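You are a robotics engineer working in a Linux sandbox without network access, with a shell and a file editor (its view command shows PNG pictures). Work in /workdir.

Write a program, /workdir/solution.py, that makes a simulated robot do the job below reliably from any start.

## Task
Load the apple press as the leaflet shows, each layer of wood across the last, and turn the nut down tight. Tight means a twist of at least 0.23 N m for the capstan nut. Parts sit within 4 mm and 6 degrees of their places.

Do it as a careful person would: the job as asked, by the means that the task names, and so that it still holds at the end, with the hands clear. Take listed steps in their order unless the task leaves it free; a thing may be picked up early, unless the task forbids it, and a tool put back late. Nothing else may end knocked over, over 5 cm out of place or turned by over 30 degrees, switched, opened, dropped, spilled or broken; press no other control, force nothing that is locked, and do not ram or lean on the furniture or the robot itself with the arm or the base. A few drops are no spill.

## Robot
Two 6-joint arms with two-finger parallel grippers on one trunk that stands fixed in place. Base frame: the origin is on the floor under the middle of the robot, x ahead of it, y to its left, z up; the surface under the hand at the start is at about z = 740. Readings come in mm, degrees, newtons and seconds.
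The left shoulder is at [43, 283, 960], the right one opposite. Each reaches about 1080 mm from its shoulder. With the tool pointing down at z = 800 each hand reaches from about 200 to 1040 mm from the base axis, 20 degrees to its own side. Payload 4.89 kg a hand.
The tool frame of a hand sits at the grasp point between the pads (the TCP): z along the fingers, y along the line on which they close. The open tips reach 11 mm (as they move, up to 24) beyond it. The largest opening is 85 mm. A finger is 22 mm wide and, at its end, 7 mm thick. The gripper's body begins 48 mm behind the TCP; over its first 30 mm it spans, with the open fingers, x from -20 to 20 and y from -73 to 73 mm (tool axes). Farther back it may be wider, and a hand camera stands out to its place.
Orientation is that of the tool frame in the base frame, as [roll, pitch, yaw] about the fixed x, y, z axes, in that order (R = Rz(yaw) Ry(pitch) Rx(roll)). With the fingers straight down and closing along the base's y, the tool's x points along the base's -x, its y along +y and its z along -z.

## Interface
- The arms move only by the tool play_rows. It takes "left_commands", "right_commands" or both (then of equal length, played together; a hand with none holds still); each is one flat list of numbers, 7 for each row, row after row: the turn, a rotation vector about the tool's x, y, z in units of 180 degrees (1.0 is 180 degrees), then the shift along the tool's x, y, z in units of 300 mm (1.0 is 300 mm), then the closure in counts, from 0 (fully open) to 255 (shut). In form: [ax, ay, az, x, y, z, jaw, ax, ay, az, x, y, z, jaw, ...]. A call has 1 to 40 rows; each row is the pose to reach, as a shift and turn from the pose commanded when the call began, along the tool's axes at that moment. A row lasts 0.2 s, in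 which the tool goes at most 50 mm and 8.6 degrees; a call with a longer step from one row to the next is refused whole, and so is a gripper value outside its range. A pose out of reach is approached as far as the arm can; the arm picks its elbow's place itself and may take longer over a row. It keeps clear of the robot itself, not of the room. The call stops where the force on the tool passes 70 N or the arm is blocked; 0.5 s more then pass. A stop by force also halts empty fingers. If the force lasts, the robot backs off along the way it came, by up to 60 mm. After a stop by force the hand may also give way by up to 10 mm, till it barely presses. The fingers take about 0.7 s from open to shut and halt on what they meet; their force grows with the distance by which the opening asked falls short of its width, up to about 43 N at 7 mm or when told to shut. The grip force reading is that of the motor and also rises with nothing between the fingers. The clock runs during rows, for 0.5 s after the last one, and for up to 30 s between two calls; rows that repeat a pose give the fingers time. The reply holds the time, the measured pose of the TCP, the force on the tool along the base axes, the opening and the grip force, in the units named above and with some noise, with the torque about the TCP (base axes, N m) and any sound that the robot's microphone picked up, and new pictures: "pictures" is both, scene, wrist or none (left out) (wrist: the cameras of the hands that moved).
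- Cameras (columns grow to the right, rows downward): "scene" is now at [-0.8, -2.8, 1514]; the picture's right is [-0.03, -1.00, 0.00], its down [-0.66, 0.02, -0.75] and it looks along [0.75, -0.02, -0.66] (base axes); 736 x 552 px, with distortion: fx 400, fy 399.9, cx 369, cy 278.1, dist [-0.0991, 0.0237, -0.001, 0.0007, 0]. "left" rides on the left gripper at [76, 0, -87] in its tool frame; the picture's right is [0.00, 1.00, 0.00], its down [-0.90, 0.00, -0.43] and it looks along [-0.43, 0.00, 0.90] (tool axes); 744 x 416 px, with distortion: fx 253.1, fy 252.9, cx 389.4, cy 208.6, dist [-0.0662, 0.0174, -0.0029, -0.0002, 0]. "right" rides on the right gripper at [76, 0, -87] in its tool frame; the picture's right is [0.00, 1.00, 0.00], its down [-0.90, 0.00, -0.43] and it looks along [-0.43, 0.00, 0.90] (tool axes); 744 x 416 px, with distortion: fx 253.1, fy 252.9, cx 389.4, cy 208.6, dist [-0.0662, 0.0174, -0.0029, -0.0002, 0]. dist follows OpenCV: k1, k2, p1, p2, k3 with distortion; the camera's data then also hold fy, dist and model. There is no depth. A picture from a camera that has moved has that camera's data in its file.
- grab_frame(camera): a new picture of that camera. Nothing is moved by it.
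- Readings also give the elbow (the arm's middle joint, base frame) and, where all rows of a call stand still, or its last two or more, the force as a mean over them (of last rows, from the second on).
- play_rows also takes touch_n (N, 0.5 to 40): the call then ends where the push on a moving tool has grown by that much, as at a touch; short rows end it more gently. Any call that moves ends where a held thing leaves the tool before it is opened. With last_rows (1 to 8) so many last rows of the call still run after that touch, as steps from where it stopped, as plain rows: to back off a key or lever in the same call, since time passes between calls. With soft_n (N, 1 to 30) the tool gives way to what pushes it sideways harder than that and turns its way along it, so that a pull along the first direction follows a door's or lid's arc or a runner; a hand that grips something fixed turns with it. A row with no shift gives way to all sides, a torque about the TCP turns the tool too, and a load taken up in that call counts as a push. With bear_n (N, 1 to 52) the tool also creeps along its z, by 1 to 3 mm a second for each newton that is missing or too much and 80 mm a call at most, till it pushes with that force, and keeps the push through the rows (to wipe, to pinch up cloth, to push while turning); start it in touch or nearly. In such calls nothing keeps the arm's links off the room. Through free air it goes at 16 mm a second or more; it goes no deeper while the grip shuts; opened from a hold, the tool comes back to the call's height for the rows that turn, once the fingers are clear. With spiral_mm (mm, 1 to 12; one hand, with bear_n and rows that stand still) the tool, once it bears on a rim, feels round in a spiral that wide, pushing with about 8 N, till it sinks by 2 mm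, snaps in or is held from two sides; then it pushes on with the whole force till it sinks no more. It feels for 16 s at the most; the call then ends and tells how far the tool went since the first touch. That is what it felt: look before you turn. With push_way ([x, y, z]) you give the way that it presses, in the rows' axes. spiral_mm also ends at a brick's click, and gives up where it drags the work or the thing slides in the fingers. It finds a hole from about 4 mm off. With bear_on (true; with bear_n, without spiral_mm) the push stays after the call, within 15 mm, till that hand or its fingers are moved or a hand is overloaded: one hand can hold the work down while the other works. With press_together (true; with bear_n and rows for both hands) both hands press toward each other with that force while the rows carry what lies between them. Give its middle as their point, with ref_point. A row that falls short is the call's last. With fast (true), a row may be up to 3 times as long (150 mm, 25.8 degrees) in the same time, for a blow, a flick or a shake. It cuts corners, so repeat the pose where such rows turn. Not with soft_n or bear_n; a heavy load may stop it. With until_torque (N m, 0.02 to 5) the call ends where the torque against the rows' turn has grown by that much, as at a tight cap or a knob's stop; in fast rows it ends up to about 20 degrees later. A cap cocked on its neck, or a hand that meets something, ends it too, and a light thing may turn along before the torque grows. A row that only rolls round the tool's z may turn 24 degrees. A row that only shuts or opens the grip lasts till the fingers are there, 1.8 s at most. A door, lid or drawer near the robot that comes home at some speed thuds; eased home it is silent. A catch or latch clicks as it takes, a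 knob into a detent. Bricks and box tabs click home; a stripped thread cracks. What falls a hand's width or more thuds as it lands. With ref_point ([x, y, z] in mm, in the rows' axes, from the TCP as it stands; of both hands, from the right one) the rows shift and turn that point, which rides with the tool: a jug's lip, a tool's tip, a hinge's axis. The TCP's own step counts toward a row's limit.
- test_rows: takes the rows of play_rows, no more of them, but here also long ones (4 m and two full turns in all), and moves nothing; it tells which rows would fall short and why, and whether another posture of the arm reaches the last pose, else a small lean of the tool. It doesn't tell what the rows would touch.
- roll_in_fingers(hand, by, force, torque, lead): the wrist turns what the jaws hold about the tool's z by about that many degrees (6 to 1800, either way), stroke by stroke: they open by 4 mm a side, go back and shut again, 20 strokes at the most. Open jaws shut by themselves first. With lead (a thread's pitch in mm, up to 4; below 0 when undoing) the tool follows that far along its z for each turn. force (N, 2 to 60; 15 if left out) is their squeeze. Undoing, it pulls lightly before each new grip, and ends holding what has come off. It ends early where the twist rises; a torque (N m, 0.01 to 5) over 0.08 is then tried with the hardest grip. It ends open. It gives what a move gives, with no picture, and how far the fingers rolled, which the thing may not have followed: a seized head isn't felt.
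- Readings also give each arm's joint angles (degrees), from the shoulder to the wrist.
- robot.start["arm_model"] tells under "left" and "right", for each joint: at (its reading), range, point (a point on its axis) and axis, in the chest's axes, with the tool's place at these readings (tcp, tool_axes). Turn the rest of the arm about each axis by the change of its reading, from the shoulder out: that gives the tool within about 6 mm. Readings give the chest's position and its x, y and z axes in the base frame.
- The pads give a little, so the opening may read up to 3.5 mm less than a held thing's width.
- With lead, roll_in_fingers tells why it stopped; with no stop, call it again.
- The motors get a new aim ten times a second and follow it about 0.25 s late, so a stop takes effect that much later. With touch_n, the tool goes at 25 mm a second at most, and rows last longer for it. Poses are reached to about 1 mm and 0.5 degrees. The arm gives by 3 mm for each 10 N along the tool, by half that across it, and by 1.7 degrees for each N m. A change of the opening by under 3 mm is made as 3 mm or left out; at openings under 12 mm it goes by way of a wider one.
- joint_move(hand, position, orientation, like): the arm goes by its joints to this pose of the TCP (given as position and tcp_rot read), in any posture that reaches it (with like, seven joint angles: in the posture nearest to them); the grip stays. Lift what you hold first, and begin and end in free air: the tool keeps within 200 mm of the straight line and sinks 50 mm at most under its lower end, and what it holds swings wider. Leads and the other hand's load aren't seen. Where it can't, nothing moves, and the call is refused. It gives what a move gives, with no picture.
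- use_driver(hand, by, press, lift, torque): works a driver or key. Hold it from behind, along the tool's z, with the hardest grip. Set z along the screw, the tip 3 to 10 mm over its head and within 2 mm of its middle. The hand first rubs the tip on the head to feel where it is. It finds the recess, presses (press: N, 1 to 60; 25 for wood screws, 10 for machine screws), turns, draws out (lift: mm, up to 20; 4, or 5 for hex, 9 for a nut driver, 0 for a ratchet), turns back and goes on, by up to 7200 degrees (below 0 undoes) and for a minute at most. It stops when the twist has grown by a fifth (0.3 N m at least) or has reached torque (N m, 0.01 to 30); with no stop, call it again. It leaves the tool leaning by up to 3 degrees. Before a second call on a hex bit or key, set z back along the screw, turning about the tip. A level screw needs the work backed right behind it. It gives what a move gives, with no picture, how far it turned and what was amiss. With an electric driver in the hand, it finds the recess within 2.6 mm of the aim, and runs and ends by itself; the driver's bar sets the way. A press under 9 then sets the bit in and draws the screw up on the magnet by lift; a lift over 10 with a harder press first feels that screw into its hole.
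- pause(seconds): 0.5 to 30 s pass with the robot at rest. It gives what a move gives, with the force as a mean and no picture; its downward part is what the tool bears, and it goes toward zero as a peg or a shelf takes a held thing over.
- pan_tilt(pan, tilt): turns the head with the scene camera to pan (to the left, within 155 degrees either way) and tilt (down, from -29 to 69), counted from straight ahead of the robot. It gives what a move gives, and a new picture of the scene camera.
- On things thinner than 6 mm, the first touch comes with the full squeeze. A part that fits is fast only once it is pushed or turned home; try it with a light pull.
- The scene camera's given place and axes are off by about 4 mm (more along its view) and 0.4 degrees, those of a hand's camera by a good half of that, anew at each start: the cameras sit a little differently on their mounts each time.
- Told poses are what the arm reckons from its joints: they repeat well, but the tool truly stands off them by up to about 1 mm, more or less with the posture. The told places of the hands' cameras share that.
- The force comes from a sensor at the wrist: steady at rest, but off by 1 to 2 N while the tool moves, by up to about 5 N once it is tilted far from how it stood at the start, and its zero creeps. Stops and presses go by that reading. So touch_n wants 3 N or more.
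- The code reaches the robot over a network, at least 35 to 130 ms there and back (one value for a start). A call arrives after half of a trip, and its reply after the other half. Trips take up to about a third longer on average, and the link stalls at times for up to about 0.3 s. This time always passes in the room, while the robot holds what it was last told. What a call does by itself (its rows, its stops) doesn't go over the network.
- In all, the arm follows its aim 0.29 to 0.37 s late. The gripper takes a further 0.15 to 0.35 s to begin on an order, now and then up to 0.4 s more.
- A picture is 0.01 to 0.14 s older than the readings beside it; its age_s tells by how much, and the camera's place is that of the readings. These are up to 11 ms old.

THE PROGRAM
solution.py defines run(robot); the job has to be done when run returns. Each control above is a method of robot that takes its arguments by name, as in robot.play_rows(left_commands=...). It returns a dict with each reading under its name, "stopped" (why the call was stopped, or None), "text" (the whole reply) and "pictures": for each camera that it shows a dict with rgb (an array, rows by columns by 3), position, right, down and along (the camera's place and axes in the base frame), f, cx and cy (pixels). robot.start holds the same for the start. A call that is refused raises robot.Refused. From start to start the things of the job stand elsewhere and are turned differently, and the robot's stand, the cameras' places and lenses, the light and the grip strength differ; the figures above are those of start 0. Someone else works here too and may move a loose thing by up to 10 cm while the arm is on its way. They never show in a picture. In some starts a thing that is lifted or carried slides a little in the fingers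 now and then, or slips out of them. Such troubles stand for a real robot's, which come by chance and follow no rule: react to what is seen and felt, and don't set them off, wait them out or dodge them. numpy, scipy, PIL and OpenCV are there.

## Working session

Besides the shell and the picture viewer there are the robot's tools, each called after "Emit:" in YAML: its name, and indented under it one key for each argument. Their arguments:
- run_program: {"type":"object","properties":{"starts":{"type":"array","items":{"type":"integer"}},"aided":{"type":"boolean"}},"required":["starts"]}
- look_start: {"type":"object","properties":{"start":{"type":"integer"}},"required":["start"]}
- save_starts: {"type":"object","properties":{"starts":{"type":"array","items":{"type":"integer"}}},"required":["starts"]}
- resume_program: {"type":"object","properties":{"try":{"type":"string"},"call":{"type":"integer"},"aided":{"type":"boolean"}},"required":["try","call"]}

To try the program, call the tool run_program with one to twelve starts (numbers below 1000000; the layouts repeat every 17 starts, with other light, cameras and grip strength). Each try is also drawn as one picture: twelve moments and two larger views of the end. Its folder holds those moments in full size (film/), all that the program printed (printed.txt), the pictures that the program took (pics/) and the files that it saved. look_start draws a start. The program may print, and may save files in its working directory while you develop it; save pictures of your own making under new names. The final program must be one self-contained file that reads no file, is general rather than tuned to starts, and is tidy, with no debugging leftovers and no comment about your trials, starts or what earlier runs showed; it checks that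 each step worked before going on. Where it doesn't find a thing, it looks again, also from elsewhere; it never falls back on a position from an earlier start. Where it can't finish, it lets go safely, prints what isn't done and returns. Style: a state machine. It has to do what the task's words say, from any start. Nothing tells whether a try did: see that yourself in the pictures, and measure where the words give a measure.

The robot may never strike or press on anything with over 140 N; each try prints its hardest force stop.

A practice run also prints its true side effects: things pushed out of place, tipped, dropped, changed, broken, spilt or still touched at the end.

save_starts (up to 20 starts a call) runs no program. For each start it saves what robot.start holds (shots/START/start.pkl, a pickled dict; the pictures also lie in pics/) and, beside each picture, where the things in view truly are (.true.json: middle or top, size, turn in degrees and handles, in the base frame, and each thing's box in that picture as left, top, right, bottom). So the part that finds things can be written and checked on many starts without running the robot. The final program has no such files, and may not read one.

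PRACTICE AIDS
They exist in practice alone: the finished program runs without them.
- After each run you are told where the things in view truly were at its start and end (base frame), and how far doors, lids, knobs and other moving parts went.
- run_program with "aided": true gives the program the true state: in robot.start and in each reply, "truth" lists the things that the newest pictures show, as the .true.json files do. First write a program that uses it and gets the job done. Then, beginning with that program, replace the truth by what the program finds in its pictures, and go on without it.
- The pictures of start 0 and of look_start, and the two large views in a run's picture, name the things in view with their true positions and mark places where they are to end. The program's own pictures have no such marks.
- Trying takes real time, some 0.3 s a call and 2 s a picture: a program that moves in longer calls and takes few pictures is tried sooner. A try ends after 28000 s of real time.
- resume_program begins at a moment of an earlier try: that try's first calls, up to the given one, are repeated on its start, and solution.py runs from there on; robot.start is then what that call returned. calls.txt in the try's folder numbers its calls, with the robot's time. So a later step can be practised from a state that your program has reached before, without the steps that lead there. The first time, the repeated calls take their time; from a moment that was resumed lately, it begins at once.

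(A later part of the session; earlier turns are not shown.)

```bash
cd /workdir && ls && wc -l src/*.py dev/*.py && cat src/10_head.py src/20_shapes.py
```

```text
dev
pics
runs
shots
solution.py
src
start0
w
    90 src/10_head.py
   233 src/20_shapes.py
   216 src/30_vision.py
   151 src/40_search.py
   145 src/50_arm.py
   207 src/60_plan.py
   616 src/70_job.py
    40 dev/base0.py
    35 dev/base1.py
     5 dev/build.py
    27 dev/caltest.py
    12 dev/caltest2.py
    41 dev/cam.py
  1670 dev/clean.py
    22 dev/closeups.py
    61 dev/data.py
    76 dev/exp1.py
    12 dev/lg.py
    19 dev/mont.py
    32 dev/nutfit.py
    52 dev/padfit.py
    49 dev/plantest.py
    34 dev/snap.py
    27 dev/survtest.py
   129 dev/tracer.py
  4001 total
"""Load the apple press as its leaflet shows and turn the capstan nut down tight.

The parts are found by matching their outlines in the cameras' pictures, grasps are chosen with a
model of the arms and the table, and a state machine carries out and checks one step at a time.
Units are mm, degrees and newtons; poses are 4 x 4 matrices in the base frame.
"""
import itertools
import math
from contextlib import suppress
from dataclasses import dataclass, field
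from enum import Enum, auto
from functools import lru_cache, reduce

import cv2
import numpy as np
from scipy import fft, ndimage
from scipy.spatial.transform import Rotation


class Setback(Exception):
    """A step did not work; the job recovers from it if it can."""


# ---------------------------------------------------------------------------------------------
# Poses
# ---------------------------------------------------------------------------------------------

X, Y, Z = np.eye(3)
TABLE = 740.0


def shift(x=0.0, y=0.0, z=0.0):
    pose = np.eye(4)
    pose[:3, 3] = x, y, z
    return pose


def turn(axis, degrees=1.0):
    pose = np.eye(4)
    pose[:3, :3] = cv2.Rodrigues(np.radians(degrees) * np.asarray(axis, float))[0]
    return pose


def inverse(pose):
    return np.linalg.inv(pose)


def carry(pose, points):
    """The points of a frame, seen from outside; pose may be a stack of poses."""
    return points @ np.swapaxes(pose[..., :3, :3], -1, -2) + pose[..., None, :3, 3]


def unit(vectors):
    return vectors / np.maximum(np.linalg.norm(vectors, axis=-1, keepdims=True), 1e-9)


def nudged(pose, step, pivot):
    """The pose shifted by step[:3] and turned by step[3:] about the pivot."""
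    return shift(*(pivot + step[:3])) @ turn(step[3:]) @ shift(*-pivot) @ pose


def raised(pose, height):
    return shift(z=height) @ pose


def backed(tool, distance):
    return tool @ shift(z=-distance)


def turn_vector(pose):
    return Rotation.from_matrix(pose[:3, :3]).as_rotvec(degrees=True)


def yaw_of(pose):
    return math.degrees(math.atan2(pose[1, 0], pose[0, 0]))


def tilt_of(pose):
    return math.degrees(math.acos(np.clip(pose[2, 2], -1, 1)))


def wrapped(degrees, period=360.0):
    return (degrees + period / 2) % period - period / 2


def apart(a, b):
    return float(np.linalg.norm(a[:3, 3] - b[:3, 3]))


DOWN = turn(Y, 180)
# ---------------------------------------------------------------------------------------------
# Shapes: a signed distance and a list of edge samples (point, tangent, rounding), about the
# middle of the underside
# ---------------------------------------------------------------------------------------------

def span(value, low, high):
    return np.maximum(low - value, value - high)


def within(*gaps):
    """Signed distance to the solid in which all the gaps are negative."""
    outside = np.sqrt(sum(np.maximum(gap, 0) ** 2 for gap in gaps))
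    return outside + np.minimum(reduce(np.maximum, gaps), 0)


def union(*distances):
    return reduce(np.minimum, distances)


def samples(points, tangents, rounding):
    """Edge samples. A rounded edge shows as an outline on either side of its middle line."""
    rows = np.hstack([points, np.broadcast_to(tangents, points.shape)])
    sides = (rounding, -rounding) if rounding else (0,)
    return np.vstack([np.c_[rows, np.full(len(rows), side)] for side in sides])


def line(start, end, rounding=0.0, gap=4.0):
    start, way = np.array(start, float), np.subtract(end, start)
    count = max(1, round(np.linalg.norm(way) / gap))
    return samples(start + np.outer((np.arange(count) + 0.5) / count, way), unit(way), rounding)


def arc(radius, z, rounding=0.0, gap=4.0, sweep=360.0):
    count = round(math.radians(sweep) * (radius + rounding) / gap)
    angle = np.radians(sweep) * (np.arange(count) + 0.5) / count
    cos, sin = np.cos(angle), np.sin(angle)
    points = np.c_[radius * cos, radius * sin, np.full(count, z)]
    return samples(points, np.c_[-sin, cos, 0 * cos], rounding)


def ball(centre, radius):
    return np.vstack([samples(np.array([centre], float), turn(Z, angle)[:3, 0], radius)
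                      for angle in range(0, 180, 36)])


def box(xs, ys, zs, gap=4.0):
    corners = list(itertools.product(xs, ys, zs))
    return np.vstack([line(a, b, gap=gap) for a, b in itertools.combinations(corners, 2)
                      if np.count_nonzero(np.subtract(a, b)) == 1])


def around(edges, count, start=0.0):
    """Copies of the edges, spread evenly round the z axis."""
    turns = [turn(Z, start + 360 * k / count)[:3, :3].T for k in range(count)]
    return np.vstack([np.c_[edges[:, :3] @ t, edges[:, 3:6] @ t, edges[:, 6]] for t in turns])


@dataclass(eq=False)
class Shape:
    """period: the turn after which it looks the same (0 if round). levels: the heights of its
    clearest edges. least: the match from which it counts as found."""
    name: str
    solid: object
    edges: np.ndarray
    period: float
    height: float
    levels: tuple = ()
    least: float = 0.45

    def __post_init__(self):
        self.middle = np.array([0, self.edges[:, 1].mean(), self.height / 2])
        reach = np.linalg.norm(self.edges[:, :3] - self.middle, axis=1) + abs(self.edges[:, 6])
        self.radius = reach.max()

    def distance(self, points):
        x, y, z = np.moveaxis(points, -1, 0)
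        return self.solid(x, y, z, np.sqrt(x * x + y * y))


PAN = Shape(
    'pan',
    lambda x, y, z, r: union(within(r - 107, span(z, 32, 40)),
                             within(span(r, 105.5, 111.7), span(z, 34, 57.5)),
                             within(r - 14, span(z, 40, 54)),
                             within(r - 5.5, span(z, 40, 198)) - 2),
    np.vstack([arc(105.5, 57.5, gap=7), arc(111.7, 57.5, gap=7), arc(102, 40, gap=7), arc(20, 40),
               line((0, 0, 58), (0, 0, 196), 7.5), arc(5.5, 200, gap=2)]),
    period=0, height=200, levels=(57,), least=0.35)

SPOUT = Shape(
    'spout',
    lambda x, y, z, r: within(span(x, 108, 130), abs(y) - 4, span(z, 34, 42)),
    np.vstack([line((111, 0, 43), (121, 0, 41), 6.2, gap=2),
               line((121, 0, 41), (131, 0, 32), 6.2, gap=2), line((134, -5, 37), (134, 5, 37))]),
    period=360, height=50)

BAG = Shape(
    'bag',
    lambda x, y, z, r: within(span(r, 29, 55.5), span(z, 8, 25)) - 8,
    np.vstack([arc(55.5, 25, 8), arc(55.5, 8, 8), arc(29, 25, 8, gap=5), arc(29, 8, 8, gap=5),
               arc(25.5, 33), around(line((26, 0, 33), (55, 0, 33), gap=3), 6)]),
    period=60, height=33, levels=(27,))

CAGE = Shape(
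    'cage',
    lambda x, y, z, r: within(span(r, 67.5, 75.5), span(z, 0, 85)),
    np.vstack([around(box((67.5, 75.5), (-8.3, 8.3), (0, 85), gap=16), 22)]
              + [arc(77, z, gap=12) for z in (10, 25, 60, 75)]),
    period=360 / 22, height=85, levels=(85,))

BOARD = Shape(
    'half-moon board',
    lambda x, y, z, r: union(within(span(r, 10, 63), -y, span(z, 0, 10)),
                             within(abs(x) - 45, span(y, 24, 40), span(z, 0, 26))),
    np.vstack([box((-45, 45), (24, 40), (10, 26))]
              + [arc(r, z, sweep=180) for r in (10, 63) for z in (0, 10)]
              + [around(line((10, 0, z), (63, 0, z)), 2) for z in (0, 10)]),
    period=360, height=26, levels=(16,), least=0.48)

BLOCK = Shape(
    'block',
    lambda x, y, z, r: within(abs(x) - 50, abs(y) - 11, span(z, 0, 22)),
    box((-50, 50), (-11, 11), (0, 22)),
    period=180, height=22, levels=(22,), least=0.54)

BEAM = Shape(
    'beam',
    lambda x, y, z, r: within(abs(x) - 52, abs(y) - 17, span(z, 0, 20), 9 - r),
    np.vstack([box((-52, 52), (-17, 17), (0, 20)), arc(9, 0, gap=2), arc(9, 20, gap=2)]),
    period=180, height=20, levels=(20,), least=0.56)

WASHER = Shape(
    'washer',
    lambda x, y, z, r: within(span(r, 9, 21), span(z, 0, 7)),
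    np.vstack([arc(r, z, gap=2.5) for r in (9, 21) for z in (0, 7)]),
    period=0, height=7, levels=(7,), least=0.55)

NUT = Shape(
    'nut',
    lambda x, y, z, r: union(within(span(r, 8.25, 15.4), span(z, 0, 30)),
                             within(span(abs(x), 12, 40), np.hypot(y, z - 16.5) - 5.3),
                             np.hypot(abs(x) - 40, np.hypot(y, z - 16.5)) - 7.3),
    np.vstack([arc(r, z, gap=3) for r in (8.25, 15.4) for z in (0, 30)]
              + [line((0, 0, 0), (0, 0, 30), 15.4, gap=3),
                 around(line((16, 0, 16.5), (35, 0, 16.5), 5.3, gap=3), 2),
                 around(ball((40, 0, 16.5), 7.3), 2)]),
    period=180, height=30, levels=(22,))

SLATE = Shape(
    'slate',
    lambda x, y, z, r: within(abs(x) - 140, abs(y) - 145, span(z, 0, 10)),
    box((-140, 140), (-145, 145), (0, 10), gap=10),
    period=180, height=10, levels=(5,))

RAILS = Shape(
    'rails',
    lambda x, y, z, r: within(abs(x) - 30, span(abs(y), 9, 17), span(z, 0, 8)),
    around(box((-30, 30), (9, 17), (0, 8)), 2),
    period=180, height=8)

LEAFLET = Shape(
    'leaflet',
    lambda x, y, z, r: within(abs(y) - 210, -z, (x - 94) * 0.876 + z * 0.483,
                              (-x - 97) * 0.986 + z * 0.167),
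    np.vstack([line((x, -210, z), (x, 210, z), gap=10) for x, z in ((94, 0), (-52, 265), (-97, 0))]
              + [line((94, y, 0), (-52, y, 265), gap=10) for y in (-210, 210)]),
    period=360, height=265, levels=(0, 265))

CLOTH = Shape(
    'cloth',
    lambda x, y, z, r: within(0.87 * (r - 105) + 0.5 * z, span(z, 0, 108)),
    arc(105, 0, gap=20),
    period=0, height=108)

# The pads of the open hand as its own camera sees them, in the tool frame.
PADS = Shape(
    'pads',
    lambda x, y, z, r: np.ones_like(x),
    np.vstack([line(*np.multiply(ends, (1, side, 1)), gap=1.5) for side in (1, -1) for ends in (
        [(11, 44.1, -25), (11, 44.1, 7)], [(11, 49.25, -25), (11, 49.25, 7)],
        [(-10.5, 42.5, -22), (-10.5, 42.5, 7)], [(-8, 42.5, 10.2), (7, 42.5, 10.2)],
        [(11, 44.5, 7.15), (11, 48.5, 7.15)], [(11, 44.5, -26.8), (11, 48.5, -26.8)])]),
    period=360, height=0)


@dataclass(eq=False)
class Thing:
    """A shape at a pose. match is the share of its outline that the views bore out."""
    shape: Shape
    pose: np.ndarray
    match: float = 0.0
    views: list = field(default_factory=list)

    @property
    def middle(self):
        return carry(self.pose, self.shape.middle[None])[0]

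    def distance(self, points):
        return self.shape.distance((points - self.pose[:3, 3]) @ self.pose[:3, :3])


def clearance(points, things, limit):
    """Each point's distance from the nearest of the things, counted up to the limit."""
    gaps = np.full(points.shape[:-1], float(limit))
    for thing in things:
        near = ((points - thing.middle) ** 2).sum(-1) < (thing.shape.radius + limit) ** 2
        if near.any():
            gaps[near] = np.minimum(gaps[near], thing.distance(points[near]))
    return gaps


def fingertip(width):
    """How far the fingertips reach beyond the TCP at this opening."""
    return math.sqrt(57.5 ** 2 - (width / 2 - 5.7) ** 2) - 33.0


def gripper_pieces(width):
    """The hand as convex pieces in the tool frame: (x range, outline in y and z), both sides."""
    pad, tip = width / 2, fingertip(width)
    finger = [
        ((-11, 11), [(pad, tip), (pad + 7, tip), (pad + 12.5, tip - 6), (pad + 12.5, tip - 38),
                     (pad, tip - 38)]),
        ((-13.5, 13.5), [(pad + 8, tip - 30), (pad + 28, tip - 42), (pad + 30, tip - 52),
                         (pad, tip - 52), (pad, tip - 38)]),
        ((-19.5, 19.5), [(pad + 2, tip - 46), (pad + 13, tip - 46), (19, -88), (7, -84)]),
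        ((-11, 11), [(pad + 18, tip - 46), (pad + 30, tip - 48), (63 + pad / 4, -73), (38, -100),
                     (25, -95)])]
    mirrored = [(xs, [(-y, z) for y, z in outline]) for xs, outline in finger]
    body = [((-24, 24), [(-38, -72), (38, -72), (38, -100), (-38, -100)]),
            ((-38, 38), [(-38, -90), (38, -90), (38, -190), (-38, -190)]),
            ((-55, -30), [(-20, -80), (20, -80), (20, -116), (-20, -116)]),
            ((38, 98), [(-22, -74), (22, -74), (22, -112), (-22, -112)])]
    return finger + mirrored + body
```

```bash
cd /workdir && cat src/30_vision.py
```

```text
# ---------------------------------------------------------------------------------------------
# Pictures, and fitting a shape's outline to them
# ---------------------------------------------------------------------------------------------

RAY_STEPS = np.r_[0:20:2, 20:110:4, 110:260:7.0]
SAMPLES_PER_PIXEL = 2
EDGE_CONTRAST = 0.05
STRAY = 0.08
CAMERA_ERROR = (1.7, 1.7, 3.2, 0.16, 0.16, 0.16, 1.4, 1.4, 1.2)
FIXED = (0.05, 0.05, 0.05, 0.02, 0.02, 0.02)
CLOSE = (1.5, 1.5, 1.0, 1.5, 1.5, 1.5)
STANDING = (4, 4, 0.05, 0.05, 0.05, 1)
LYING = (3, 3, 6, 7, 7, 4)


def sample(image, at, method=cv2.INTER_LINEAR):
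    return cv2.remap(image, at.astype(np.float32), None, method, borderMode=cv2.BORDER_REPLICATE)


class View:
    """One picture with its camera, and the told pose and opening of the hand that carries it.

    error is shared by all views of a camera: its shift and turn on the mount, and the arm's offset.
    """

    def __init__(self, picture, error, tool=None, width=0.0):
        self.error, self.tool = error, tool
        self.told = shift(*picture['position'])
        u, _, v = np.linalg.svd(np.array([picture['right'], picture['down'], picture['along']]).T)
        self.told[:3, :3] = u @ v
        self.focal = np.array([picture['f'], picture.get('fy', picture['f'])])
        self.centre = np.array([picture['cx'], picture['cy']]) - 0.5
        self.lens = picture.get('dist', [0] * 5)
        self.image = cv2.GaussianBlur(picture['rgb'][..., :3].astype(np.float32) + 25, (0, 0), 0.6)
        self.free = np.zeros(self.image.shape[:2], np.uint8)
        self.free[3:-3, 3:-3] = 1
        if tool is not None:
            self.mask_fingers(width)

    @property
    def pose(self):
        return shift(*self.error[6:]) @ self.told @ shift(*self.error[:3]) @ turn(self.error[3:6])

    def project(self, points):
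        pose = self.pose
        x, y, depth = np.moveaxis((points - pose[:3, 3]) @ pose[:3, :3], -1, 0)
        x, y = x / np.maximum(depth, 1e-3), y / np.maximum(depth, 1e-3)
        k1, k2, p1, p2, k3 = self.lens
        r2 = np.minimum(x * x + y * y, 5)
        gain = 1 + r2 * (k1 + r2 * (k2 + r2 * k3))
        bent = np.stack([x * gain + 2 * p1 * x * y + p2 * (r2 + 2 * x * x),
                         y * gain + 2 * p2 * x * y + p1 * (r2 + 2 * y * y)], -1)
        return np.clip(bent * self.focal + self.centre, -5000, 5000)

    def mask_fingers(self, width):
        hand, tool = np.zeros_like(self.free), shift(*self.error[6:]) @ self.tool
        for xs, outline in gripper_pieces(width)[:-3]:
            corners = carry(tool, np.array([(x, y, z) for x in xs for y, z in outline], float))
            cv2.fillConvexPoly(hand, cv2.convexHull(self.project(corners).astype(np.int32)), 1)
        self.free[cv2.dilate(hand, np.ones((9, 9), np.uint8)) > 0] = 0

    def shows(self, pixels):
        height, width = self.free.shape
        return self.free[np.clip(pixels[..., 1], 0, height - 1).astype(int),
                         np.clip(pixels[..., 0], 0, width - 1).astype(int)] > 0

    def edges_across(self, pixels, normals, reach):
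        """The strength (0 to 1) of the edges that cross each normal, up to reach pixels away."""
        count = reach * SAMPLES_PER_PIXEL + 2
        across = np.arange(-count, count + 1)[:, None] / SAMPLES_PER_PIXEL * normals[:, None]
        along = 1.5 * normals[:, None, ::-1] * (1, -1)
        a, b, c = (sample(self.image, pixels[:, None] + across + k * along, cv2.INTER_CUBIC)
                   for k in (-1, 0, 1))
        mean = (a + b + c) / 3
        rise, drift = (mean[:, 2:] - mean[:, :-2]) ** 2, ((c - a)[:, 1:-1] / 3) ** 2
        steep = rise.sum(-1)
        peak = (steep[:, 1:-1] >= steep[:, :-2]) & (steep[:, 1:-1] > steep[:, 2:])
        contrast = ((rise - 2 * drift) / mean[:, 1:-1] ** 2).sum(-1)
        slope = np.sqrt(np.maximum(contrast, 0))[:, 1:-1] * peak
        return slope ** 2 / (slope ** 2 + EDGE_CONTRAST * slope + EDGE_CONTRAST ** 2 / 4)


def outline(thing, eye, others=()):
    """The points and tangents of the thing's edges that nothing hides from the eye."""
    edges = thing.shape.edges
    points, tangents = carry(thing.pose, edges[:, :3]), edges[:, 3:6] @ thing.pose[:3, :3].T
    points = points + edges[:, 6:] * unit(np.cross(tangents, eye - points))
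    rays = points[:, None] + unit(eye - points)[:, None] * RAY_STEPS[:, None]
    seen = thing.distance(rays[:, RAY_STEPS < 2 * thing.shape.radius]).min(1) > -0.2
    seen[seen] = clearance(rays[seen][:, 3:], others, 0).min(1, initial=0) > -1
    return points[seen], tangents[seen]


class Trace:
    """A thing's outline laid over one view, with the picture's edges on either side of it."""

    def __init__(self, thing, view, others, reach):
        points, tangents = outline(thing, view.pose[:3, 3], others)
        pixels = view.project(points)
        along = view.project(points + tangents) - pixels
        scale = view.focal[0] / np.linalg.norm(points - view.pose[:3, 3], axis=1)
        keep = view.shows(pixels) | (thing.shape is PADS)
        keep &= np.linalg.norm(along, axis=1) > 0.3 * scale
        self.points, self.pixels = points[keep], pixels[keep]
        self.normals = unit(along[keep])[:, ::-1] * (1, -1)
        self.view, self.reach = view, reach

    def slopes(self, pivot, axes=np.eye(3)):
        """How far each sample moves across its edge for each mm and degree of motion."""
        pull = np.stack([((self.view.project(self.points + axis) - self.pixels) * self.normals)
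                         .sum(1) for axis in np.eye(3)], 1)
        return np.hstack([pull @ axes, np.radians(np.cross(self.points - pivot, pull)) @ axes])

    def edges(self):
        return self.view.edges_across(self.pixels, self.normals, self.reach)


def offsets_of(edges):
    return (np.arange(edges.shape[1]) - edges.shape[1] // 2) / SAMPLES_PER_PIXEL


def support(edges, moves, blur):
    """How well each sample lies on an edge after each of the moves (samples by moves)."""
    size = math.ceil(2.5 * blur * SAMPLES_PER_PIXEL)
    padded = np.pad(edges, ((0, 0), (size + 1, size + 1)))
    bell = np.exp(-0.5 * (np.arange(-size, size + 1) / SAMPLES_PER_PIXEL / blur) ** 2)
    table = reduce(np.maximum, (gain * np.roll(padded, k - size, 1) for k, gain in enumerate(bell)))
    index = np.rint(moves * SAMPLES_PER_PIXEL).astype(int) + table.shape[1] // 2
    return np.take_along_axis(table, np.clip(index, 0, table.shape[1] - 1), 1)


def settle(edges, slopes, step, prior, spread, blurs):
    """Refine a step so that the samples fall on the nearest strong edges, near the prior."""
    offsets = offsets_of(edges)
    stiffness = np.diag(4 / np.asarray(spread, float) ** 2)
    for blur in blurs:
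        pull = edges ** 2 * np.exp(-0.5 * ((offsets - (slopes @ step)[:, None]) / blur) ** 2)
        pull /= (pull.sum(1, keepdims=True) + STRAY) * blur ** 2
        normal = slopes.T @ (slopes * pull.sum(1, keepdims=True)) + stiffness
        step = np.linalg.solve(normal, slopes.T @ (pull @ offsets) + stiffness @ prior)
    return step


def best_step(edges, slopes, prior, spread, tries):
    """The step that lays the samples best on the edges, and the share that it lays on them."""
    reach = offsets_of(edges)[-1]
    starts = [np.zeros(len(spread))]
    if reach > 5:
        random, some = np.random.default_rng(0), slice(None, None, 1 + len(edges) // 400)
        steps = random.normal(size=(tries, len(spread))) * random.uniform(0.2, 1.2, (tries, 1)) * spread
        scores = support(edges[some], slopes[some] @ steps.T, max(1.5, reach / 8)).mean(0)
        starts += list(steps[np.argsort(-scores)[:6]])
    blurs = np.geomspace(max(1.5, reach / 6), 0.8, 8)
    steps = np.array([settle(edges, slopes, start, prior, spread, blurs) for start in starts])
    scores = support(edges, slopes @ steps.T, 1.0).mean(0)
    best = np.argmax(scores - 0.003 * (((steps - prior) / spread) ** 2).sum(1))
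    return steps[best], float(scores[best])


def traces_of(thing, views, others, reach):
    others = [other for other in others if other is not thing]
    traces = (Trace(thing, view, others, reach) for view in views)
    return [trace for trace in traces if len(trace.points) >= 8]


def fit(thing, views, others, spread, axes=None, tries=800):
    """The thing at the pose near its own that fits the views best.

    spread gives the likely error along and about the axes, which are its own unless given.
    """
    spread, total = np.asarray(spread, float), np.zeros(6)
    axes = thing.pose[:3, :3] if axes is None else axes
    others = [other for other in others if other is not thing]
    pixel = min((np.linalg.norm(view.pose[:3, 3] - thing.middle) / view.focal[0] for view in views),
                default=1.0)
    levers = np.cross(axes.T[:, None], carry(thing.pose, thing.shape.edges[:, :3]) - thing.middle)
    doubt = spread[:2].max() + (np.radians(spread[3:]) * abs(levers[..., :2]).max((1, 2))).max()
    for reach in (int(np.clip(2 * doubt / pixel, 5, 36)), 5, 4):
        traces = traces_of(thing, views, others, reach)
        if not traces:
            return Thing(thing.shape, thing.pose)
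        step, match = best_step(np.vstack([trace.edges() for trace in traces]),
                                np.vstack([trace.slopes(thing.middle, axes) for trace in traces]),
                                -total, spread, tries)
        total += step
        pose = nudged(thing.pose, np.r_[axes @ step[:3], axes @ step[3:]], thing.middle)
        thing = Thing(thing.shape, pose, match, views)
    return thing


def calibrate(error, views, pan, spread):
    """Correct a hand camera's error by its own pads, and so that all its views agree on the pan."""
    spread, total = np.r_[CAMERA_ERROR, spread], np.r_[error, np.zeros(6)]
    for reach, count in ((14, 0), (7, 8), (5, 8), (4, 8)):
        pads = [Trace(Thing(PADS, shift(*error[6:]) @ view.tool), view, (), reach)
                for view in views[:5]]
        traces, slopes = pads + traces_of(pan, best_views(pan, views, count), (), reach), []
        for trace in traces:
            eye, moves = trace.view.pose, trace.slopes(pan.middle) * (trace not in pads)
            slopes.append(np.c_[-trace.slopes(eye[:3, 3], eye[:3, :3]), -moves[:, :3], moves])
        step, _ = best_step(np.vstack([trace.edges() for trace in traces]), np.vstack(slopes),
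                            -total, spread, 4000)
        total += step
        error += step[:9]
        pan.pose = nudged(pan.pose, step[9:], pan.middle)


def best_views(thing, views, count):
    """The views that show the thing largest and most completely."""
    points = carry(thing.pose, thing.shape.edges[::5, :3])

    def worth(view):
        sight = view.pose[:3, 3] - thing.middle
        shown = view.shows(view.project(points)).mean()
        return shown ** 2 * view.focal[0] * sight[2] / (sight @ sight)
    return [view for view in sorted(views, key=worth, reverse=True)[:count] if worth(view) > 0.02]
```

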